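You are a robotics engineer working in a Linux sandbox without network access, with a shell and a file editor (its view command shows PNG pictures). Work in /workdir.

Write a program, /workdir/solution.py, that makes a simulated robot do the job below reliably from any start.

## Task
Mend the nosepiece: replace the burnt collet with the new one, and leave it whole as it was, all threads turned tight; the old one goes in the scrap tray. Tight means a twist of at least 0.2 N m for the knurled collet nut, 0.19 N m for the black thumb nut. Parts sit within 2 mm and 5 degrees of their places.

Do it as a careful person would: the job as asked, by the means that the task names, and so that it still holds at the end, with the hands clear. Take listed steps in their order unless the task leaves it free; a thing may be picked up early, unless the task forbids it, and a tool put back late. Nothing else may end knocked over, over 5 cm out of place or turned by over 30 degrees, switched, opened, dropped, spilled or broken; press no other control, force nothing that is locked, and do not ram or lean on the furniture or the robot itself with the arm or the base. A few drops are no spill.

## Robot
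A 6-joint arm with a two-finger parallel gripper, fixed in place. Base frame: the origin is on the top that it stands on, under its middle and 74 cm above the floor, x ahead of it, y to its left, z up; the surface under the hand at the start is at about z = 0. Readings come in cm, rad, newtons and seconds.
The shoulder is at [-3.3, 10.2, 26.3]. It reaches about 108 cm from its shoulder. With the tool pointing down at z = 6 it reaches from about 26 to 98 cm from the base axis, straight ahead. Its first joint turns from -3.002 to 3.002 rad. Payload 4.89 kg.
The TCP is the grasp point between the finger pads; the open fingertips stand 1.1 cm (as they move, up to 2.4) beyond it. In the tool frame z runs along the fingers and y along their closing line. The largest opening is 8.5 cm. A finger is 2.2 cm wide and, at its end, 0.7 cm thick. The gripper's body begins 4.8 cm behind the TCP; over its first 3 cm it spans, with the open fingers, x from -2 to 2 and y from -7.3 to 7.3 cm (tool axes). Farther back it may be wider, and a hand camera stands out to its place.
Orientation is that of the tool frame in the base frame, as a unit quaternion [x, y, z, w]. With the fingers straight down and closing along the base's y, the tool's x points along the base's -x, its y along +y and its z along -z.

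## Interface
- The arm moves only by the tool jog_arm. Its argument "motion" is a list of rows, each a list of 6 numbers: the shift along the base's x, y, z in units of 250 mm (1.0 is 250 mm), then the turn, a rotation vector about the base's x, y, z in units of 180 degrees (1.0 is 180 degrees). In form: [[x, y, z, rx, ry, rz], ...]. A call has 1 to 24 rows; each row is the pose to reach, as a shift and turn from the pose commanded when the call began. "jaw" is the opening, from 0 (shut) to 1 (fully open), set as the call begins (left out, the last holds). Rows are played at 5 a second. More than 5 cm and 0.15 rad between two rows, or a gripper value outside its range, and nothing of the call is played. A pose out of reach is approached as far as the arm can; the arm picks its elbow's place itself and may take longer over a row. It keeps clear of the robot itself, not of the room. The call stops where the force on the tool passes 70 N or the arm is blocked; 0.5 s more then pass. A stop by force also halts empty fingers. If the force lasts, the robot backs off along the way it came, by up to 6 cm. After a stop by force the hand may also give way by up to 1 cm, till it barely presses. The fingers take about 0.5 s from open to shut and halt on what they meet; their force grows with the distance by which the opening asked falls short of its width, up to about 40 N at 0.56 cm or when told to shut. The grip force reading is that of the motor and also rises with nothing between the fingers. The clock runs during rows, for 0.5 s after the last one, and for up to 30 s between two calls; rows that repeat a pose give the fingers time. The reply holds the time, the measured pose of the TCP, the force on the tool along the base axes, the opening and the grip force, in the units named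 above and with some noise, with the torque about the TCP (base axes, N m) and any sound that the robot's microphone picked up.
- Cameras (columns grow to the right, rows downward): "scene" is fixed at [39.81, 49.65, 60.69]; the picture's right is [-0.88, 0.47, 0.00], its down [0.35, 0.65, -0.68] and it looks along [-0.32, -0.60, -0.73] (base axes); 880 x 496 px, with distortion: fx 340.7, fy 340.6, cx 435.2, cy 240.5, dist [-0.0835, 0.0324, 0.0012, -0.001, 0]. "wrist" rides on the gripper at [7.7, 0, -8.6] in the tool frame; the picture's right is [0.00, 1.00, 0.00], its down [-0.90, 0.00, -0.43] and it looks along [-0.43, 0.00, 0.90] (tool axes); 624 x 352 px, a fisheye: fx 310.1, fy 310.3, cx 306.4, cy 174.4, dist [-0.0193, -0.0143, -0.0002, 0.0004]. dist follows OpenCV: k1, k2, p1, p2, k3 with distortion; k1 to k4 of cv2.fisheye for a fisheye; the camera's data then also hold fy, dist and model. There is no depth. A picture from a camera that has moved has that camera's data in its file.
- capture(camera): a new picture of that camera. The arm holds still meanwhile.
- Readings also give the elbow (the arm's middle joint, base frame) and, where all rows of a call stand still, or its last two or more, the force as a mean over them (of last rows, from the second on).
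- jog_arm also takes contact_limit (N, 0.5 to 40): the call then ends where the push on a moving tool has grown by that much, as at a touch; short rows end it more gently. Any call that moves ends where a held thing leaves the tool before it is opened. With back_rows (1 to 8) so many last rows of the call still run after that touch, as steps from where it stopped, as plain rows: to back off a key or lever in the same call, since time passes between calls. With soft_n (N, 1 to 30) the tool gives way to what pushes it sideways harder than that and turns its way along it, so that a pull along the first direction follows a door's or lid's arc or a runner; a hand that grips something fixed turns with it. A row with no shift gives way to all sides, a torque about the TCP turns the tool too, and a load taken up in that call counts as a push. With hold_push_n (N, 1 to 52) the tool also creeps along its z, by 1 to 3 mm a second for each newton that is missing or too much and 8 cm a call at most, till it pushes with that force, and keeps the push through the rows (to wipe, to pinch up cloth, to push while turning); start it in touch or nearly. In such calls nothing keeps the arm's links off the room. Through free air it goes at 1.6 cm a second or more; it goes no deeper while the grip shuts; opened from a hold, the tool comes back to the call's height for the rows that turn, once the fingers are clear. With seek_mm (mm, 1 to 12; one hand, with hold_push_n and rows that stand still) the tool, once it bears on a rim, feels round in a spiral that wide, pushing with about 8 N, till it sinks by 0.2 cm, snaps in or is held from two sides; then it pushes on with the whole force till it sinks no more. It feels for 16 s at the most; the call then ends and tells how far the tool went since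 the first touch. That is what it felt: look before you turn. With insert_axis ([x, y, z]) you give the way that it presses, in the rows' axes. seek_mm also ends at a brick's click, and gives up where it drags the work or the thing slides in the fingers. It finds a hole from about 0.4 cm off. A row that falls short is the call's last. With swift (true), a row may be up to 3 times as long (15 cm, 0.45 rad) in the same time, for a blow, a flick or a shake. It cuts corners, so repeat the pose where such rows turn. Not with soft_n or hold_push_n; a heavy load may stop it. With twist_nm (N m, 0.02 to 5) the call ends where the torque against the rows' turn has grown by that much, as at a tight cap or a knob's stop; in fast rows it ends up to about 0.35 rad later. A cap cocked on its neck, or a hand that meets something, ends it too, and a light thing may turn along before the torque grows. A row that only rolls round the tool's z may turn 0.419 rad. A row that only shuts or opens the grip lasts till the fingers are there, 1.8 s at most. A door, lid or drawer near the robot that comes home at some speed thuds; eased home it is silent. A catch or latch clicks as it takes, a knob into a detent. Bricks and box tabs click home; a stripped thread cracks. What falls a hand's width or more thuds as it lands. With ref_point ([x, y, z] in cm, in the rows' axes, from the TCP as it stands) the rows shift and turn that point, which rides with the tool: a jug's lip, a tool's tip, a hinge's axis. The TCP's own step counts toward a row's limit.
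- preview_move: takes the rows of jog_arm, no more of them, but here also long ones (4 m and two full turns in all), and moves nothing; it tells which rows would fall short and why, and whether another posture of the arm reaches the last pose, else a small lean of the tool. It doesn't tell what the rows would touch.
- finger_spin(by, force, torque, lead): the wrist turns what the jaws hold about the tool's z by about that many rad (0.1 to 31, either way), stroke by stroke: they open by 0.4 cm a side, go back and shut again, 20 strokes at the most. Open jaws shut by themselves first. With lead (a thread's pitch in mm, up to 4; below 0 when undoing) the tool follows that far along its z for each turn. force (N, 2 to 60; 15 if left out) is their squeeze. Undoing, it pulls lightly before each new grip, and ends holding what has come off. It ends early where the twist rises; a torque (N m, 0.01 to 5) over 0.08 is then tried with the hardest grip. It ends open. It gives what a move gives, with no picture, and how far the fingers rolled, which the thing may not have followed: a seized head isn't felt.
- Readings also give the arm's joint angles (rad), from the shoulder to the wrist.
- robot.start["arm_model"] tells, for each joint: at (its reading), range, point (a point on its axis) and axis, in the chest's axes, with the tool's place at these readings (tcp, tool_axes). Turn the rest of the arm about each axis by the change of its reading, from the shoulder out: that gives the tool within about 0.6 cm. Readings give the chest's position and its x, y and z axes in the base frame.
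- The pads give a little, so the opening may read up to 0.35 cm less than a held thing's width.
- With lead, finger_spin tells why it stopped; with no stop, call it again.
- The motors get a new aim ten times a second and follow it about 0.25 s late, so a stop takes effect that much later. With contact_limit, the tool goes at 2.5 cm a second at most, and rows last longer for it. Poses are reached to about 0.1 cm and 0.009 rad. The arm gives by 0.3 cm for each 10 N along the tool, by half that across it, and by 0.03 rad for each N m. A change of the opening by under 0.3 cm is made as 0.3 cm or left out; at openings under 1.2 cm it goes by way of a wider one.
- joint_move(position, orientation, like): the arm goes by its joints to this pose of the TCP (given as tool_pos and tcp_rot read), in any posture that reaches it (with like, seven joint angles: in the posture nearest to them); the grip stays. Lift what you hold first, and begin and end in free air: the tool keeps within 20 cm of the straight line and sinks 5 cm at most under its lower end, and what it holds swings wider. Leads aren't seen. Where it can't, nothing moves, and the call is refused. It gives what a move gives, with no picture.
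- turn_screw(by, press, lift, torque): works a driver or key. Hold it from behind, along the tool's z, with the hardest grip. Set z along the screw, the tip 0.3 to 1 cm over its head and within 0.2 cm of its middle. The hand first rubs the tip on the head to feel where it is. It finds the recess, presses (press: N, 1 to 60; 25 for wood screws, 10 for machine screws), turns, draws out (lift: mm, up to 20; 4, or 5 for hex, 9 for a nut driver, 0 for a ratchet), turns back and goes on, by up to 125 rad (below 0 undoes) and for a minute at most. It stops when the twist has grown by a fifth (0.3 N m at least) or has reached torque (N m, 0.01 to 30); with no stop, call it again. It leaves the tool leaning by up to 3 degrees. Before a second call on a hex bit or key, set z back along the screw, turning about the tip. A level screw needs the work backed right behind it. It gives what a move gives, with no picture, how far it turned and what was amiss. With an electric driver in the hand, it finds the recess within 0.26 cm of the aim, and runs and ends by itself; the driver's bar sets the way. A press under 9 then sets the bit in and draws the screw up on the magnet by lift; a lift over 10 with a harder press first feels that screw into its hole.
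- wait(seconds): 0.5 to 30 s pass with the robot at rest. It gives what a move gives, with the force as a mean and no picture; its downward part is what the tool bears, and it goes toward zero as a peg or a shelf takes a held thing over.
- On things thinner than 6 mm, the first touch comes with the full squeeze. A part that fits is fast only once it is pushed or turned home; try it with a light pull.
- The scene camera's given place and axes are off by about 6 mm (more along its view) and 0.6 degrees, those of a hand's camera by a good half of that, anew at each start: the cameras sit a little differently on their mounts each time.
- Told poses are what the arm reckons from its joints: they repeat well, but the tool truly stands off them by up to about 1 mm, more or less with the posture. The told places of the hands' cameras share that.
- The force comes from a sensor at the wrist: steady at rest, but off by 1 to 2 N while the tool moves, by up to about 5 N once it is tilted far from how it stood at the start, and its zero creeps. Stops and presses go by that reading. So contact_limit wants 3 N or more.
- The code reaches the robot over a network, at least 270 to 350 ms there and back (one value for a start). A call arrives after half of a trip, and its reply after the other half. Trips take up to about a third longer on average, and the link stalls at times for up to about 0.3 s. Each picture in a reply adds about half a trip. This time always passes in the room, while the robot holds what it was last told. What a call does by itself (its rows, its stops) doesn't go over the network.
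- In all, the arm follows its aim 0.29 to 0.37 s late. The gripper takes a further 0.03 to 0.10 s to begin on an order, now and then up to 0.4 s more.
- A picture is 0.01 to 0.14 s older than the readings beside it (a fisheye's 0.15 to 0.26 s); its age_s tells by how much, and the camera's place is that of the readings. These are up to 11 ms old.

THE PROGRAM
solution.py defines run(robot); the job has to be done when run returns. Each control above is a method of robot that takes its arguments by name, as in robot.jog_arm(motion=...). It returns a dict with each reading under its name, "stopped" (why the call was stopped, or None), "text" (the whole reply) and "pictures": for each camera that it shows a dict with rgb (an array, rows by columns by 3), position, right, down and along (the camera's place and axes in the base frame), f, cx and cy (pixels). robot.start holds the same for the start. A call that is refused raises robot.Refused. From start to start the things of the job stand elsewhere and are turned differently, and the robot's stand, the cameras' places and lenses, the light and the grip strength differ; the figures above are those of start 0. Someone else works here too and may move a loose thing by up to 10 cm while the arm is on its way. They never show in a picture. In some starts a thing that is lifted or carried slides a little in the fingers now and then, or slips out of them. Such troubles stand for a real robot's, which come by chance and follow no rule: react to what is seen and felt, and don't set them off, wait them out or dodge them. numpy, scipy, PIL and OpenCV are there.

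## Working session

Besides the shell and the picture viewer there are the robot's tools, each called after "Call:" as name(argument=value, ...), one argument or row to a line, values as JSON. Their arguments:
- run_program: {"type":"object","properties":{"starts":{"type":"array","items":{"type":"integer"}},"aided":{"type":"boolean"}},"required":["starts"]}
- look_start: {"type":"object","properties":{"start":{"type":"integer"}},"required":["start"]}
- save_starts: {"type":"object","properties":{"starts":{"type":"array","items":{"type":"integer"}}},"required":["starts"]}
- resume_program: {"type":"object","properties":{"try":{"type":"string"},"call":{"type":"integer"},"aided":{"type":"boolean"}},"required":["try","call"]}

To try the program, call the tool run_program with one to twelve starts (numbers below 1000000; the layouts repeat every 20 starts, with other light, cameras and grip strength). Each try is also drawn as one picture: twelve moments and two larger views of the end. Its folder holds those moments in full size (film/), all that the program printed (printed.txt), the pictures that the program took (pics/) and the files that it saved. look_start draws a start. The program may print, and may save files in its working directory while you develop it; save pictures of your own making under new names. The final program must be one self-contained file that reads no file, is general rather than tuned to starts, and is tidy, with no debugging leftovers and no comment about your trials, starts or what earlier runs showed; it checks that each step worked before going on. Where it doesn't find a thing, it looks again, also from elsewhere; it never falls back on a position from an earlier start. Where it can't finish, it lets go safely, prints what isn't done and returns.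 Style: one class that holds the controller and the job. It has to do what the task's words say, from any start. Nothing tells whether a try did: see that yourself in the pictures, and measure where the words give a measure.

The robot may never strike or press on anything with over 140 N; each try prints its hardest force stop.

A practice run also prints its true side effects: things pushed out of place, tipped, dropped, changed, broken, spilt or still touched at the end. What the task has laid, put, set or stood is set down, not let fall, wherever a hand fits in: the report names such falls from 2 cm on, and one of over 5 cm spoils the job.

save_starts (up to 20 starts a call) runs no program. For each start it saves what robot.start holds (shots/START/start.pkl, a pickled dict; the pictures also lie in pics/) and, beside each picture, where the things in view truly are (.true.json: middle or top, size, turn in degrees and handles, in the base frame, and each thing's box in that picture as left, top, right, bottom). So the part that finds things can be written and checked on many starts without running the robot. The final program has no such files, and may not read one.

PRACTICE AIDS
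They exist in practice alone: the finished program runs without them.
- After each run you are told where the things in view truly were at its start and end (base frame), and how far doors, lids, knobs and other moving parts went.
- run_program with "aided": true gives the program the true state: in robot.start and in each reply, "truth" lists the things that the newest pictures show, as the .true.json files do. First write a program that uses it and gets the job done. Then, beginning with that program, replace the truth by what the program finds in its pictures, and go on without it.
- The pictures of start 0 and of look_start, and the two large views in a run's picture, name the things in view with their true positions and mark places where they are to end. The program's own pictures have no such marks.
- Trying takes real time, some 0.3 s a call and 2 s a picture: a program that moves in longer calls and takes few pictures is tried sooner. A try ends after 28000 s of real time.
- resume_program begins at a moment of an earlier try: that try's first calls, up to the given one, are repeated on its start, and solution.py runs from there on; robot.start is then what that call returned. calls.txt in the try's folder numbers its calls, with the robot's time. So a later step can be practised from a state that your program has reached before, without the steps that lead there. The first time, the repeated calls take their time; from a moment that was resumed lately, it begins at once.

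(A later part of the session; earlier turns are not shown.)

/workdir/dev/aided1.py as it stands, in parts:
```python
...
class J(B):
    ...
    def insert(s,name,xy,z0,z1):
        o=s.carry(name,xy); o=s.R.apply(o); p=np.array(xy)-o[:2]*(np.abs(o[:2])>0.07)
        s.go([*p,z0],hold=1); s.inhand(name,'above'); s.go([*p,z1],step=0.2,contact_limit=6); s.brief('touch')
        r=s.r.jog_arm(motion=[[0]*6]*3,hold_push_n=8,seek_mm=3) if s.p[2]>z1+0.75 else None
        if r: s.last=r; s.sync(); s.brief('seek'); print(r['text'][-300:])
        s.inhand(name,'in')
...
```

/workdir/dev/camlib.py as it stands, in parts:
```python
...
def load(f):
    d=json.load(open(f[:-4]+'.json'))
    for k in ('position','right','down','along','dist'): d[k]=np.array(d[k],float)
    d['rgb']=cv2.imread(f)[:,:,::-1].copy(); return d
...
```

Call:
run_program(
  starts=[1,2,3,4,5,7],
  aided=true,
)

```text
start 1: the program crashed; ended at 594 s after 368 calls; force stops 0; side effects: none; picture: runs/011_start1/film.png
truly, at the start (base frame, cm): new collet middle [10.8, -67.2, 2.0], turned -130.0 degrees; aluminium foot middle [20.0, -75.0, 7.5], turned 90.0 degrees; knurled collet nut middle [20.0, -75.0, 5.1], turned 90.0 degrees; black thumb nut middle [20.0, -79.8, 8.6], turned 90.0 degrees; black thumb nut middle [20.0, -70.2, 8.6], turned 90.0 degrees; burnt collet middle [20.0, -75.0, 5.6], turned 90.0 degrees; gun scrap top [11.5, -55.2, 0.4], turned 91.0 degrees; scrap tray middle [11.5, -55.2, 1.5], turned 91.0 degrees; white collet holder middle [22.0, -55.0, 1.1], turned 90.0 degrees; two-way radio middle [-19.0, -28.0, 9.2], turned 102.0 degrees
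truly, at the end (base frame, cm): new collet middle [20.0, -75.0, 5.6], turned -132.0 degrees; aluminium foot middle [20.1, -75.0, 7.5], turned 90.0 degrees; black thumb nut middle [20.0, -79.8, 8.6], turned -79.0 degrees; black thumb nut middle [39.0, -89.2, 1.1], turned 106.0 degrees; burnt collet middle [11.6, -55.2, 2.4], turned 90.0 degrees; gun scrap top [11.5, -55.2, 0.4], turned 91.0 degrees; white collet holder middle [22.0, -55.0, 1.1], turned 90.0 degrees; scrap tray middle [11.5, -55.2, 1.5], turned 91.0 degrees; leaflet middle [-8.6, -98.0, 13.3], turned 107.0 degrees
2, 1.1], 'size': [2.6, 2.6, 2.2], 'yaw': 106.0, 'tilt': 0, 'foot_top_z': [0.0, 2.2]}
   MOVED black thumb nut 9.154780172128655 {'name': 'black thumb nut', 'centre': [39.0, -89.2, 1.1], 'size': [2.6, 2.6, 2.2], 'yaw': 106.0, 'tilt': 0, 'foot_top_z': [0.0, 2.2]}
   hand gripped black thumb nut [-2.57  2.04  2.11] tilt 0 w 0.0 t 587.5 
   hand lifted black thumb nut [-2.53  1.95 13.46] tilt 0 w 0.0 t 589.7 
   hand carried black thumb nut [-12.11   1.92   6.03] tilt 0 w 0.0 t 592.8 
[{'name': 'new collet', 'centre': [20.0, -75.0, 5.6], 'size': [1.7, 1.7, 4.0], 'yaw': -132.0, 'tilt': 0, 'foot_top_z': [3.6, 7.6]}, {'name': 'aluminium foot', 'centre': [20.1, -75.0, 7.5], 'size': [12.0, 3.4, 1.9], 'yaw': 90.0, 'tilt': 0, 'foot_top_z': [6.6, 8.5]}, {'name': 'black thumb nut', 'centre': [20.0, -79.8, 8.6], 'size': [2.6, 2.6, 2.2], 'yaw': -79.0, 'tilt': 0, 'foot_top_z': [7.5, 9.7]}, {'name': 'black thumb nut', 'centre': [39.0, -89.2, 1.1], 'size': [2.6, 2.6, 2.2], 'yaw': 106.0, 'tilt': 0, 'foot_top_z': [0.0, 2.2]}, {'name': 'burnt collet', 'centre': [11.6, -55.2, 2.4], 'size': [1.7, 1.7, 4.0], 'yaw': 90.0, 'tilt': 0, 'foot_top_z': [0.4, 4.4]}, {'name': 'gun scrap', 'top': [11.5, -55.2, 0.4], 'size': [12.4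, 9.4], 'yaw': 91.0}, {'name': 'white collet holder', 'centre': [22.0, -55.0, 1.1], 'size': [11.0, 5.6, 2.2], 'yaw': 90.0, 'tilt': 0, 'foot_top_z': [0.0, 2.2]}, {'name': 'scrap tray', 'centre': [11.5, -55.2, 1.5], 'size': [13.0, 10.0, 3.0], 'yaw': 91.0, 'tilt': 0, 'foot_top_z': [0.0, 3.0]}, {'name': 'leaflet', 'centre': [-8.6, -98.0, 13.3], 'size': [42.0, 19.3, 26.5], 'yaw': 107.0, 'tilt': 0, 'foot_top_z': [0.0, 26.5]}]
Traceback (most recent call last):
  File "solution.py", line 170, in run
    b.pick('black thumb nut',np.array([*spots[i],1])); b.insert('black thumb nut',p,12.3,11.0); b.screw('black thumb nut',p,2.6,0.125)
                                                       ~~~~~~~~^^^^^^^^^^^^^^^^^^^^^^^^^^^^^^^
  File "solution.py", line 130, in insert
    o=s.carry(name,xy); o=s.R.apply(o); p=np.array(xy)-o[:2]*(np.abs(o[:2])>0.07)
  File "solution.py", line 104, in carry
    s.look('lost'); print(s.look('lost','scene')); raise RuntimeError('lost')
                                                   ^^^^^^^^^^^^^^^^^^^^^^^^^^
RuntimeError: lost

start 2: the program ran to its end; ended at 685 s after 411 calls; force stops 0; side effects: none; picture: runs/011_start2/film.png
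truly, at the start (base frame, cm): new collet middle [64.0, 4.5, 2.0], turned -108.0 degrees; aluminium foot middle [80.0, -5.0, 7.6], turned 0.0 degrees; knurled collet nut middle [80.0, -5.0, 5.1], turned 0.0 degrees; black thumb nut middle [75.2, -5.0, 8.6], turned 0.0 degrees; black thumb nut middle [84.8, -5.0, 8.6], turned 0.0 degrees; gun scrap top [96.3, 14.7, 0.4], turned -9.0 degrees; leaflet middle [57.1, 20.2, 13.3], turned -6.0 degrees
truly, at the end (base frame, cm): new collet middle [80.0, -5.0, 5.6], turned -108.0 degrees; aluminium foot middle [80.0, -5.0, 7.5], turned 0.0 degrees; knurled collet nut middle [80.0, -5.0, 5.1], turned 30.0 degrees; black thumb nut middle [75.2, -5.0, 8.6], turned -148.0 degrees; black thumb nut middle [84.8, -5.0, 8.6], turned -151.0 degrees; burnt collet middle [96.3, 14.6, 2.4], turned 0.0 degrees; gun scrap top [96.3, 14.7, 0.4], turned -9.0 degrees; white collet holder middle [100.0, -7.0, 1.1], turned 0.0 degrees; scrap tray middle [96.3, 14.7, 1.5], turned -9.0 degrees; leaflet middle [57.1, 20.2, 13.3], turned -6.0 degrees
 it sank and bears again, or is held from two sides; the commanded pose is now the measured one
   hand in aluminium foot [-0.08 -0.05  1.44] tilt 0 w 3.4 t 460.4 stopped in row 3: it sank and bears again, or is held from two sides; the commanded pose is now the measured one
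   hand gripped black thumb nut [ 0.06 -0.06  2.07] tilt 1 w 2.52 t 473.1 
   hand lifted black thumb nut [ 0.03 -0.09  2.06] tilt 1 w 2.52 t 475.3 
   hand carried black thumb nut [ 0.04 -0.03  1.98] tilt 1 w 2.52 t 477.5 
   hand above black thumb nut [ 0.04 -0.08  2.  ] tilt 1 w 2.52 t 479.4 
touch     t482 p[75.25, -4.94, 11.33] c[75.2, -5.0, 11.33] yaw0.0 tilt(0.0,-0.1) F[-0.3, 0.9, 0.4] T[-0.01, -0.03, 0.02] w2.52 stopped in row 7: the force on the tool changed by as much as was asked; the commanded pose now lies on the row's line, as far along as the tool got
   hand in black thumb nut [ 0.05 -0.06  2.03] tilt 0 w 2.52 t 482.2 stopped in row 7: the force on the tool changed by as much as was asked; the commanded pose now lies on the row's line, as far along as the tool got
snug 5    t549 p[75.17, -4.97, 10.41] c[75.2, -5.0, 10.42] yaw-168.4 tilt(-0.1,0.2) F[-2.3, 1.3, -0.6] T[-0.05, 0.05, -0.08] w2.56 stopped in row 14: the torque grew by the amount asked; the commanded pose is now the measured one
   torque [0.15, 0.19, 0.25, 0.3, 0.38, 0.44, 0.43, 0.33, 0.31, 0.23, 0.12, 0.25] grip 37.2
   hand gripped black thumb nut [-0.   -0.04  2.03] tilt 0 w 2.56 t 580.6 
   hand lifted black thumb nut [-0.07 -0.08  2.  ] tilt 0 w 2.56 t 582.7 
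   hand carried black thumb nut [-0.09 -0.06  2.07] tilt 0 w 2.56 t 585.2 
   hand above black thumb nut [-0.07 -0.09  2.  ] tilt 0 w 2.56 t 587.1 
touch     t590 p[84.74, -4.95, 11.32] c[84.71, -5.0, 11.32] yaw0.5 tilt(-0.1,-0.0) F[0.1, 0.3, 0.2] T[-0.08, -0.02, 0.02] w2.56 stopped in row 7: the force on the tool changed by as much as was asked; the commanded pose now lies on the row's line, as far along as the tool got
   hand in black thumb nut [-0.06 -0.05  2.02] tilt 0 w 2.56 t 590.3 stopped in row 7: the force on the tool changed by as much as was asked; the commanded pose now lies on the row's line, as far along as the tool got
snug 5    t660 p[84.83, -4.94, 10.43] c[84.8, -5.0, 10.41] yaw-167.4 tilt(-0.0,0.1) F[1.1, 0.8, 0.4] T[-0.14, 0.08, -0.14] w2.60 stopped in row 14: the torque grew by the amount asked; the commanded pose is now the measured one
   torque [0.23, 0.26, 0.2, 0.14, 0.27, 0.38, 0.45, 0.4, 0.36, 0.29, 0.22, 0.16] grip 36.3

start 3: the program crashed; ended at 485 s after 298 calls; force stops 0; side effects: none; picture: runs/011_start3/film.png
truly, at the start (base frame, cm): new collet middle [75.3, 15.3, 2.0], turned -63.0 degrees; aluminium foot middle [75.0, 5.0, 7.6], turned -180.0 degrees; knurled collet nut middle [75.0, 5.0, 5.1], turned -180.0 degrees; black thumb nut middle [79.8, 5.0, 8.6], turned -180.0 degrees; black thumb nut middle [70.2, 5.0, 8.6], turned -180.0 degrees; gun scrap top [58.2, -14.5, 0.4], turned -165.0 degrees; white collet holder middle [55.0, 7.0, 1.1], turned 180.0 degrees
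truly, at the end (base frame, cm): new collet middle [75.0, 5.0, 5.6], turned -64.0 degrees; aluminium foot middle [75.0, 5.0, 7.6], turned -180.0 degrees; knurled collet nut middle [75.0, 5.0, 5.1], turned -159.0 degrees; black thumb nut middle [73.7, 19.1, 1.3], turned 82.0 degrees; black thumb nut middle [68.0, 18.0, 1.1], turned 149.0 degrees; burnt collet middle [58.2, -14.5, 2.4], turned 180.0 degrees; gun scrap top [58.2, -14.5, 0.4], turned -165.0 degrees; white collet holder middle [55.0, 7.0, 1.1], turned 180.0 degrees; leaflet middle [96.6, -21.0, 13.3], turned 166.0 degrees; scrap tray middle [58.2, -14.5, 1.5], turned -165.0 degrees
0.25, -0.02] w0.00 stopped in row 3: the held thing left the tool; the commanded pose is now the measured one
   hand lifted black thumb nut [ 8.35  1.16 13.17] tilt 90 w 0.0 t 480.4 stopped in row 3: the held thing left the tool; the commanded pose is now the measured one
   hand carried black thumb nut [ 6.04 14.15 13.26] tilt 90 w 0.0 t 482.8 
[{'name': 'new collet', 'centre': [75.0, 5.0, 5.6], 'size': [1.7, 1.7, 4.0], 'yaw': -64.0, 'tilt': 0, 'foot_top_z': [3.6, 7.6]}, {'name': 'aluminium foot', 'centre': [75.0, 5.0, 7.6], 'size': [12.0, 3.4, 1.9], 'yaw': -180.0, 'tilt': 0, 'foot_top_z': [6.6, 8.5]}, {'name': 'knurled collet nut', 'centre': [75.0, 5.0, 5.1], 'size': [3.0, 3.0, 1.8], 'yaw': -159.0, 'tilt': 0, 'foot_top_z': [4.2, 6.0]}, {'name': 'black thumb nut', 'centre': [73.7, 19.1, 1.3], 'size': [2.6, 2.6, 2.2], 'yaw': 82.0, 'tilt': 90, 'foot_top_z': [-0.5, 3.1]}, {'name': 'black thumb nut', 'centre': [68.0, 18.0, 1.1], 'size': [2.6, 2.6, 2.2], 'yaw': 149.0, 'tilt': 0, 'foot_top_z': [0.0, 2.2]}, {'name': 'burnt collet', 'centre': [58.2, -14.5, 2.4], 'size': [1.7, 1.7, 4.0], 'yaw': 180.0, 'tilt': 0, 'foot_top_z': [0.4, 4.4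]}, {'name': 'gun scrap', 'top': [58.2, -14.5, 0.4], 'size': [12.4, 9.4], 'yaw': -165.0}, {'name': 'white collet holder', 'centre': [55.0, 7.0, 1.1], 'size': [11.0, 5.6, 2.2], 'yaw': 180.0, 'tilt': 0, 'foot_top_z': [0.0, 2.2]}, {'name': 'leaflet', 'centre': [96.6, -21.0, 13.3], 'size': [42.0, 19.3, 26.5], 'yaw': 166.0, 'tilt': 0, 'foot_top_z': [0.0, 26.5]}, {'name': 'scrap tray', 'centre': [58.2, -14.5, 1.5], 'size': [13.0, 10.0, 3.0], 'yaw': -165.0, 'tilt': 0, 'foot_top_z': [0.0, 3.0]}]
Traceback (most recent call last):
  File "solution.py", line 170, in run
    b.pick('black thumb nut',np.array([*spots[i],1])); b.insert('black thumb nut',p,12.3,11.0); b.screw('black thumb nut',p,2.6,0.125)
                                                       ~~~~~~~~^^^^^^^^^^^^^^^^^^^^^^^^^^^^^^^
  File "solution.py", line 130, in insert
    o=s.carry(name,xy); o=s.R.apply(o); p=np.array(xy)-o[:2]*(np.abs(o[:2])>0.07)
  File "solution.py", line 104, in carry
    s.look('lost'); print(s.look('lost','scene')); raise RuntimeError('lost')
                                                   ^^^^^^^^^^^^^^^^^^^^^^^^^^
RuntimeError: lost

start 4: the program crashed; ended at 356 s after 227 calls; force stops 0; side effects: none; picture: runs/011_start4/film.png
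truly, at the start (base frame, cm): new collet middle [57.5, 4.4, 2.0], turned 78.0 degrees; aluminium foot middle [75.0, -5.0, 7.6], turned -180.0 degrees; knurled collet nut middle [75.0, -5.0, 5.1], turned -180.0 degrees; black thumb nut middle [79.8, -5.0, 8.6], turned -180.0 degrees; black thumb nut middle [70.2, -5.0, 8.6], turned -180.0 degrees; gun scrap top [62.3, -17.9, 0.4], turned 146.0 degrees; white collet holder middle [55.0, -3.0, 1.1], turned 180.0 degrees
truly, at the end (base frame, cm): new collet middle [75.0, -5.0, 5.6], turned 76.0 degrees; aluminium foot middle [75.2, -15.0, 2.4], turned 180.0 degrees; knurled collet nut middle [73.1, 3.0, 0.9], turned -125.0 degrees; black thumb nut middle [75.0, 8.0, 1.1], turned 158.0 degrees; black thumb nut middle [82.0, 8.0, 1.1], turned 159.0 degrees; burnt collet middle [62.3, -18.0, 2.4], turned -180.0 degrees; gun scrap top [62.3, -18.0, 0.4], turned 146.0 degrees; scrap tray middle [62.3, -18.0, 1.5], turned 146.0 degrees; white collet holder middle [55.0, -3.0, 1.1], turned 180.0 degrees; leaflet middle [97.1, -24.2, 13.3], turned -172.0 degrees
, -5.0, 14.5] yaw-0.0 tilt(0.1,0.2) F[-0.2, 0.7, 0.0] T[-0.1, -0.02, -0.01] w0.00 stopped in row 4: the held thing left the tool; the commanded pose is now the measured one
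   hand carried knurled collet nut [ 1.9  8.  13.6] tilt 180 w 0.0 t 354.4 stopped in row 4: the held thing left the tool; the commanded pose is now the measured one
[{'name': 'new collet', 'centre': [75.0, -5.0, 5.6], 'size': [1.7, 1.7, 4.0], 'yaw': 76.0, 'tilt': 0, 'foot_top_z': [3.6, 7.6]}, {'name': 'aluminium foot', 'centre': [75.2, -15.0, 2.4], 'size': [12.0, 3.4, 1.9], 'yaw': 180.0, 'tilt': 15, 'foot_top_z': [0.0, 4.9]}, {'name': 'knurled collet nut', 'centre': [73.1, 3.0, 0.9], 'size': [3.0, 3.0, 1.8], 'yaw': -125.0, 'tilt': 180, 'foot_top_z': [0.0, 1.8]}, {'name': 'black thumb nut', 'centre': [75.0, 8.0, 1.1], 'size': [2.6, 2.6, 2.2], 'yaw': 158.0, 'tilt': 0, 'foot_top_z': [0.0, 2.2]}, {'name': 'black thumb nut', 'centre': [82.0, 8.0, 1.1], 'size': [2.6, 2.6, 2.2], 'yaw': 159.0, 'tilt': 0, 'foot_top_z': [0.0, 2.2]}, {'name': 'burnt collet', 'centre': [62.3, -18.0, 2.4], 'size': [1.7, 1.7, 4.0], 'yaw': -180.0, 'tilt': 0, 'foot_top_z': [0.4, 4.4]}, {'name': 'gun scrap', 'top': [62.3, -18.0, 0.4], 'size': [12.4, 9.4], 'yaw': 146.0}, {'name': 'scrap tray', 'centre': [62.3, -18.0, 1.5], 'size': [13.0, 10.0, 3.0], 'yaw': 146.0, 'tilt': 0, 'foot_top_z': [0.0, 3.0]}, {'name': 'white collet holder', 'centre': [55.0, -3.0, 1.1], 'size': [11.0, 5.6, 2.2], 'yaw': 180.0, 'tilt': 0, 'foot_top_z': [0.0, 2.2]}, {'name': 'leaflet', 'centre': [97.1, -24.2, 13.3], 'size': [42.0, 19.3, 26.5], 'yaw': -172.0, 'tilt': 0, 'foot_top_z': [0.0, 26.5]}]
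Traceback (most recent call last):
  File "solution.py", line 166, in run
    b.pick('knurled collet nut',np.array([*spots[2],1])); b.insert('knurled collet nut',c,11,7.0); b.screw('knurled collet nut',c,3.0,0.15)
                                                          ~~~~~~~~^^^^^^^^^^^^^^^^^^^^^^^^^^^^^^^
  File "solution.py", line 130, in insert
    o=s.carry(name,xy); o=s.R.apply(o); p=np.array(xy)-o[:2]*(np.abs(o[:2])>0.07)
  File "solution.py", line 104, in carry
    s.look('lost'); print(s.look('lost','scene')); raise RuntimeError('lost')
                                                   ^^^^^^^^^^^^^^^^^^^^^^^^^^
RuntimeError: lost

start 5: the program crashed; ended at 332 s after 208 calls; force stops 0; side effects: none; picture: runs/011_start5/film.png
truly, at the start (base frame, cm): new collet middle [57.5, 8.7, 2.0], turned 68.0 degrees; aluminium foot middle [75.0, -5.0, 7.6], turned -180.0 degrees; knurled collet nut middle [75.0, -5.0, 5.1], turned -180.0 degrees; black thumb nut middle [79.8, -5.0, 8.6], turned -180.0 degrees; black thumb nut middle [70.2, -5.0, 8.6], turned -180.0 degrees; gun scrap top [50.7, -19.9, 0.4], turned -170.0 degrees
truly, at the end (base frame, cm): new collet middle [71.5, 1.7, 1.1], turned -156.0 degrees; aluminium foot middle [75.0, -15.0, 1.0], turned -180.0 degrees; knurled collet nut middle [68.0, 8.0, 0.9], turned -123.0 degrees; black thumb nut middle [75.0, 8.0, 1.1], turned 158.0 degrees; black thumb nut middle [81.9, 8.0, 1.1], turned 161.0 degrees; burnt collet middle [50.7, -19.8, 2.4], turned 180.0 degrees; gun scrap top [50.7, -19.9, 0.4], turned -170.0 degrees; white collet holder middle [55.0, -3.0, 1.1], turned 180.0 degrees; scrap tray middle [50.7, -19.9, 1.5], turned -170.0 degrees; leaflet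 middle [97.7, -36.1, 13.3], turned -168.0 degrees
 0 w 1.22 t 327.8 
CARRY     t330 p[75.01, -5.01, 14.54] c[75.0, -5.0, 14.5] yaw0.0 tilt(-0.2,0.1) F[0.1, -0.5, -0.3] T[0.04, 0.0, -0.01] w0.00 stopped in row 6: the held thing left the tool; the commanded pose is now the measured one
   hand carried new collet [ 3.46  6.68 13.47] tilt 105 w 0.0 t 330.4 stopped in row 6: the held thing left the tool; the commanded pose is now the measured one
[{'name': 'new collet', 'centre': [71.5, 1.7, 1.1], 'size': [1.7, 1.7, 4.0], 'yaw': -156.0, 'tilt': 105, 'foot_top_z': [-0.6, 2.7]}, {'name': 'aluminium foot', 'centre': [75.0, -15.0, 1.0], 'size': [12.0, 3.4, 1.9], 'yaw': -180.0, 'tilt': 0, 'foot_top_z': [0.0, 1.9]}, {'name': 'knurled collet nut', 'centre': [68.0, 8.0, 0.9], 'size': [3.0, 3.0, 1.8], 'yaw': -123.0, 'tilt': 0, 'foot_top_z': [0.0, 1.8]}, {'name': 'black thumb nut', 'centre': [75.0, 8.0, 1.1], 'size': [2.6, 2.6, 2.2], 'yaw': 158.0, 'tilt': 0, 'foot_top_z': [0.0, 2.2]}, {'name': 'black thumb nut', 'centre': [81.9, 8.0, 1.1], 'size': [2.6, 2.6, 2.2], 'yaw': 161.0, 'tilt': 0, 'foot_top_z': [0.0, 2.2]}, {'name': 'burnt collet', 'centre': [50.7, -19.8, 2.4], 'size': [1.7, 1.7, 4.0], 'yaw': 180.0, 'tilt': 0, 'foot_top_z': [0.4, 4.4]}, {'name': 'gun scrap', 'top': [50.7, -19.9, 0.4], 'size': [12.4, 9.4], 'yaw': -170.0}, {'name': 'white collet holder', 'centre': [55.0, -3.0, 1.1], 'size': [11.0, 5.6, 2.2], 'yaw': 180.0, 'tilt': 0, 'foot_top_z': [0.0, 2.2]}, {'name': 'scrap tray', 'centre': [50.7, -19.9, 1.5], 'size': [13.0, 10.0, 3.0], 'yaw': -170.0, 'tilt': 0, 'foot_top_z': [0.0, 3.0]}, {'name': 'leaflet', 'centre': [97.7, -36.1, 13.3], 'size': [42.0, 19.3, 26.5], 'yaw': -168.0, 'tilt': 0, 'foot_top_z': [0.0, 26.5]}]
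Traceback (most recent call last):
  File "solution.py", line 165, in run
    b.pick('new collet',new); b.insert('new collet',c,10.3,8.0); b.jaw(2.6); b.go([*c,14.5]); b.look('collet in')
                              ~~~~~~~~^^^^^^^^^^^^^^^^^^^^^^^^^
  File "solution.py", line 130, in insert
    o=s.carry(name,xy); o=s.R.apply(o); p=np.array(xy)-o[:2]*(np.abs(o[:2])>0.07)
  File "solution.py", line 104, in carry
    s.look('lost'); print(s.look('lost','scene')); raise RuntimeError('lost')
                                                   ^^^^^^^^^^^^^^^^^^^^^^^^^^
RuntimeError: lost

start 7: the program ran to its end; ended at 679 s after 411 calls; force stops 0; side effects: none; picture: runs/011_start7/film.png
truly, at the start (base frame, cm): new collet middle [80.5, 23.0, 2.0], turned 122.0 degrees; aluminium foot middle [75.0, 10.0, 7.6], turned -180.0 degrees; knurled collet nut middle [75.0, 10.0, 5.1], turned -180.0 degrees; black thumb nut middle [79.8, 10.0, 8.6], turned -180.0 degrees; black thumb nut middle [70.2, 10.0, 8.6], turned -180.0 degrees; gun scrap top [55.0, 0.3, 0.4], turned -1.0 degrees
truly, at the end (base frame, cm): new collet middle [75.0, 10.0, 5.6], turned 121.0 degrees; aluminium foot middle [75.0, 10.0, 7.5], turned 180.0 degrees; knurled collet nut middle [75.0, 10.0, 5.1], turned -158.0 degrees; black thumb nut middle [79.8, 10.0, 8.6], turned 5.0 degrees; black thumb nut middle [70.2, 10.0, 8.6], turned 17.0 degrees; burnt collet middle [55.0, 0.2, 2.4], turned 180.0 degrees; gun scrap top [55.0, 0.3, 0.4], turned -1.0 degrees; white collet holder middle [55.0, 12.0, 1.1], turned 180.0 degrees; scrap tray middle [55.0, 0.3, 1.5], turned -1.0 degrees; leaflet middle [101.2, -13.5, 13.3], turned -178.0 degrees
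1.0]]
stopped in row 3: it sank and bears again, or is held from two sides; the commanded pose is now the measured one
   hand in aluminium foot [-0.06  0.04  1.57] tilt 7 w 3.39 t 456.8 stopped in row 3: it sank and bears again, or is held from two sides; the commanded pose is now the measured one
   hand gripped black thumb nut [0.04 0.03 2.04] tilt 0 w 2.54 t 469.4 
   hand lifted black thumb nut [-0.01  0.02  1.97] tilt 0 w 2.54 t 471.4 
   hand carried black thumb nut [-0.07  0.05  2.06] tilt 0 w 2.54 t 473.9 
   hand above black thumb nut [-0.07  0.13  2.01] tilt 0 w 2.54 t 475.7 
touch     t478 p[79.72, 9.93, 11.26] c[79.73, 10.0, 11.26] yaw0.0 tilt(0.2,-0.2) F[0.1, 0.3, 1.2] T[-0.11, 0.0, 0.0] w2.54 stopped in row 7: the force on the tool changed by as much as was asked; the commanded pose now lies on the row's line, as far along as the tool got
   hand in black thumb nut [-0.07  0.08  1.96] tilt 0 w 2.54 t 478.4 stopped in row 7: the force on the tool changed by as much as was asked; the commanded pose now lies on the row's line, as far along as the tool got
snug 5    t545 p[79.78, 9.92, 10.74] c[79.8, 10.0, 10.69] yaw-156.0 tilt(-0.0,0.1) F[-0.1, -0.5, -0.2] T[-0.04, -0.04, -0.14] w2.57 stopped in row 14: the torque grew by the amount asked; the commanded pose is now the measured one
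   torque [0.35, 0.43, 0.32, 0.24, 0.14, 0.04, 0.3, 0.46, 0.46, 0.35, 0.27, 0.17] grip 47.8
   hand gripped black thumb nut [0.   0.06 2.13] tilt 0 w 2.61 t 576.4 
   hand lifted black thumb nut [-0.01  0.07  2.1 ] tilt 0 w 2.61 t 578.4 
   hand carried black thumb nut [-0.04  0.09  2.16] tilt 0 w 2.61 t 581.2 
   hand above black thumb nut [0.03 0.07 2.09] tilt 0 w 2.61 t 583.0 
touch     t586 p[70.21, 9.94, 11.42] c[70.2, 9.91, 11.42] yaw0.9 tilt(0.1,0.0) F[0.4, 0.6, 0.0] T[0.04, 0.01, 0.0] w2.61 stopped in row 7: the force on the tool changed by as much as was asked; the commanded pose now lies on the row's line, as far along as the tool got
   hand in black thumb nut [0.01 0.06 2.12] tilt 0 w 2.61 t 585.7 stopped in row 7: the force on the tool changed by as much as was asked; the commanded pose now lies on the row's line, as far along as the tool got
snug 5    t654 p[70.21, 9.94, 10.55] c[70.2, 10.0, 10.53] yaw-157.3 tilt(-0.2,0.2) F[0.2, 0.1, 0.0] T[0.0, 0.02, -0.15] w2.54 stopped in row 14: the torque grew by the amount asked; the commanded pose is now the measured one
   torque [0.16, 0.22, 0.28, 0.39, 0.46, 0.47, 0.39, 0.27, 0.18, 0.1, 0.13, 0.36] grip 47.7
```

```bash
cd /workdir; ls runs/011_start1 | head -12 | tr '\n' ' '; for s in 1 2 3 4 5 7; do echo "== $s"; grep -E "^   hand|MOVED|LIFT|CARRY|torque \[|^seek" runs/011_start$s/printed.txt | python3 -c "
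import sys,re
prev=None
for l in sys.stdin:
    m=re.match(r'   hand (\w+) ([a-z ]+) \[(.*?)\] tilt (\d+) w ([\d.]+) t ([\d.]+)',l)
    if m:
        o=[float(x) for x in m[3].split()]; t=int(m[4])
        if m[1] not in('gripped','off') and prev and (max(abs(a-b) for a,b in zip(o,prev[0]))>0.17 or abs(t-prev[1])>1): print(' ',m[1],m[2],prev,'->',o,t,'w',m[5],'t',m[6])
        prev=(o,t)
    else: print(l[:125].rstrip())
"; done
```

```text
calls.txt film film.png pics printed.txt solution.py v001.pkl v002.pkl v003.pkl v004.pkl v005.pkl v006.pkl == 1
  carried black thumb nut ([0.02, -0.03, 2.06], 0) -> [-0.18, -0.04, 2.13] 0 w 2.59 t 208.9
  lifted aluminium foot ([0.02, -0.02, 1.53], 0) -> [0.09, 0.01, 1.54] 6 w 3.4 t 226.0
  down aluminium foot ([0.07, -0.03, 1.55], 6) -> [0.13, -0.02, 1.52] 4 w 3.4 t 235.2
  in knurled collet nut ([0.0, 0.01, 1.89], 0) -> [0.03, -0.02, 1.64] 0 w 2.89 t 365.6
   torque [0.25, 0.13, 0.0, 0.24, 0.44, 0.52, 0.49, 0.3, 0.35, 0.31, 0.18, 0.01] grip 42.4
seek      t458 p[20.07, -74.93, 9.3] c[20.07, -74.93, 9.3] yaw-90.2 tilt(-0.4,0.2) F[-1.6, 0.2, 6.1] T[0.14, 0.01, 0.0] w3.40
   torque [0.21, 0.27, 0.22, 0.12, 0.14, 0.31, 0.39, 0.47, 0.38, 0.31, 0.13, 0.14] grip 42.6
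   MOVED late black thumb nut {'name': 'black thumb nut', 'centre': [39.0, -89.2, 1.1], 'size': [2.6, 2.6, 2.2], 'yaw': 106.0
   MOVED black thumb nut 9.154780172128655 {'name': 'black thumb nut', 'centre': [39.0, -89.2, 1.1], 'size': [2.6, 2.6, 2.2],
  lifted black thumb nut ([-2.57, 2.04, 2.11], 0) -> [-2.53, 1.95, 13.46] 0 w 0.0 t 589.7
  carried black thumb nut ([-2.53, 1.95, 13.46], 0) -> [-12.11, 1.92, 6.03] 0 w 0.0 t 592.8
== 2
  carried knurled collet nut ([0.09, 0.13, 1.92], 0) -> [0.02, -0.08, 1.87] 0 w 3.0 t 290.8
   torque [0.11, 0.13, 0.15, 0.3, 0.44, 0.55, 0.6, 0.47, 0.39, 0.31, 0.25, 0.07] grip 36.7
seek      t460 p[79.91, -4.95, 9.04] c[79.91, -4.95, 9.04] yaw1.0 tilt(0.5,0.0) F[-0.6, 0.6, 5.1] T[0.01, -0.05, 0.03] w3.40
   torque [0.15, 0.19, 0.25, 0.3, 0.38, 0.44, 0.43, 0.33, 0.31, 0.23, 0.12, 0.25] grip 37.2
   torque [0.23, 0.26, 0.2, 0.14, 0.27, 0.38, 0.45, 0.4, 0.36, 0.29, 0.22, 0.16] grip 36.3
== 3
   torque [0.31, 0.46, 0.57, 0.56, 0.45, 0.4, 0.27, 0.19, 0.17, 0.53, 0.53, 0.43] grip 43.4
LIFT      t480 p[82.01, 17.98, 14.5] c[82.0, 18.0, 14.5] yaw0.5 tilt(0.2,0.1) F[1.6, -0.8, -1.3] T[0.11, 0.25, -0.02] w0.00 s
  lifted black thumb nut ([0.03, 0.06, 2.06], 0) -> [8.35, 1.16, 13.17] 90 w 0.0 t 480.4
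  carried black thumb nut ([8.35, 1.16, 13.17], 90) -> [6.04, 14.15, 13.26] 90 w 0.0 t 482.8
== 4
  down aluminium foot ([-0.01, 0.01, 1.5], 1) -> [-0.14, 0.07, 1.67] 14 w 3.39 t 231.7
   TRAY MOVED [62.3, -17.9] [62.3, -18.0]
CARRY     t354 p[74.97, -5.05, 14.47] c[75.0, -5.0, 14.5] yaw-0.0 tilt(0.1,0.2) F[-0.2, 0.7, 0.0] T[-0.1, -0.02, -0.01] w0.00
  carried knurled collet nut ([-0.05, -0.03, 1.84], 0) -> [1.9, 8.0, 13.6] 180 w 0.0 t 354.4
== 5
CARRY     t330 p[75.01, -5.01, 14.54] c[75.0, -5.0, 14.5] yaw0.0 tilt(-0.2,0.1) F[0.1, -0.5, -0.3] T[0.04, 0.0, -0.01] w0.00
  carried new collet ([-0.07, -0.01, 2.66], 0) -> [3.46, 6.68, 13.47] 105 w 0.0 t 330.4
== 7
  carried black thumb nut ([-0.02, -0.1, 2.07], 0) -> [0.01, 0.08, 2.09] 0 w 2.54 t 125.5
   torque [0.23, 0.33, 0.49, 0.58, 0.53, 0.45, 0.33, 0.22, 0.1, 0.18, 0.59, 0.5] grip 48.3
seek      t457 p[75.06, 9.76, 10.17] c[75.06, 9.76, 10.17] yaw1.9 tilt(-0.8,-0.1) F[2.0, -0.6, 6.3] T[-0.04, 0.02, -0.03] w3.
  in aluminium foot ([0.06, 0.11, 1.65], 0) -> [-0.06, 0.04, 1.57] 7 w 3.39 t 456.8
   torque [0.35, 0.43, 0.32, 0.24, 0.14, 0.04, 0.3, 0.46, 0.46, 0.35, 0.27, 0.17] grip 47.8
   torque [0.16, 0.22, 0.28, 0.39, 0.46, 0.47, 0.39, 0.27, 0.18, 0.1, 0.13, 0.36] grip 47.7
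```

```bash
cd /workdir; cat > dev/logs.py <<'EOF'
import pickle,glob
def logs(run): return [pickle.load(open(f,'rb')) for f in sorted(glob.glob(run+'/v*.pkl'))]
EOF
python3 - <<'EOF'
import sys; sys.path.insert(0,'dev')
from logs import *; import cv2,numpy as np
rows=[]
for s in (1,2,3,4,5,7):
    L=logs(f'runs/011_start{s}')
    if s==2: print([l['tag'] for l in L][:24])
    pick=[L[0],L[3],[l for l in L if l['pic']['model']=='fisheye'][-1] if s in(3,4,5) else [l for l in L if l['tag']=='over:new collet'][0]]
    rows.append(np.hstack([l['pic']['rgb'][:,:,::-1] for l in pick]))
cv2.imwrite('viz/a.png',np.vstack(rows))
EOF
```

```text
['high', 'high', 'cal', 'cal', 'cal', 'cal', 'cal', 'cal', 'cal', 'at:black thumb nut', 'off:black thumb nut', 'lifted:black thumb nut', 'carried:black thumb nut', 'down:black thumb nut', 'parked:black thumb nut', 'at:black thumb nut', 'off:black thumb nut', 'lifted:black thumb nut', 'carried:black thumb nut', 'down:black thumb nut', 'parked:black thumb nut', 'over:foot', 'gripped:aluminium foot', 'lifted:aluminium foot']
```

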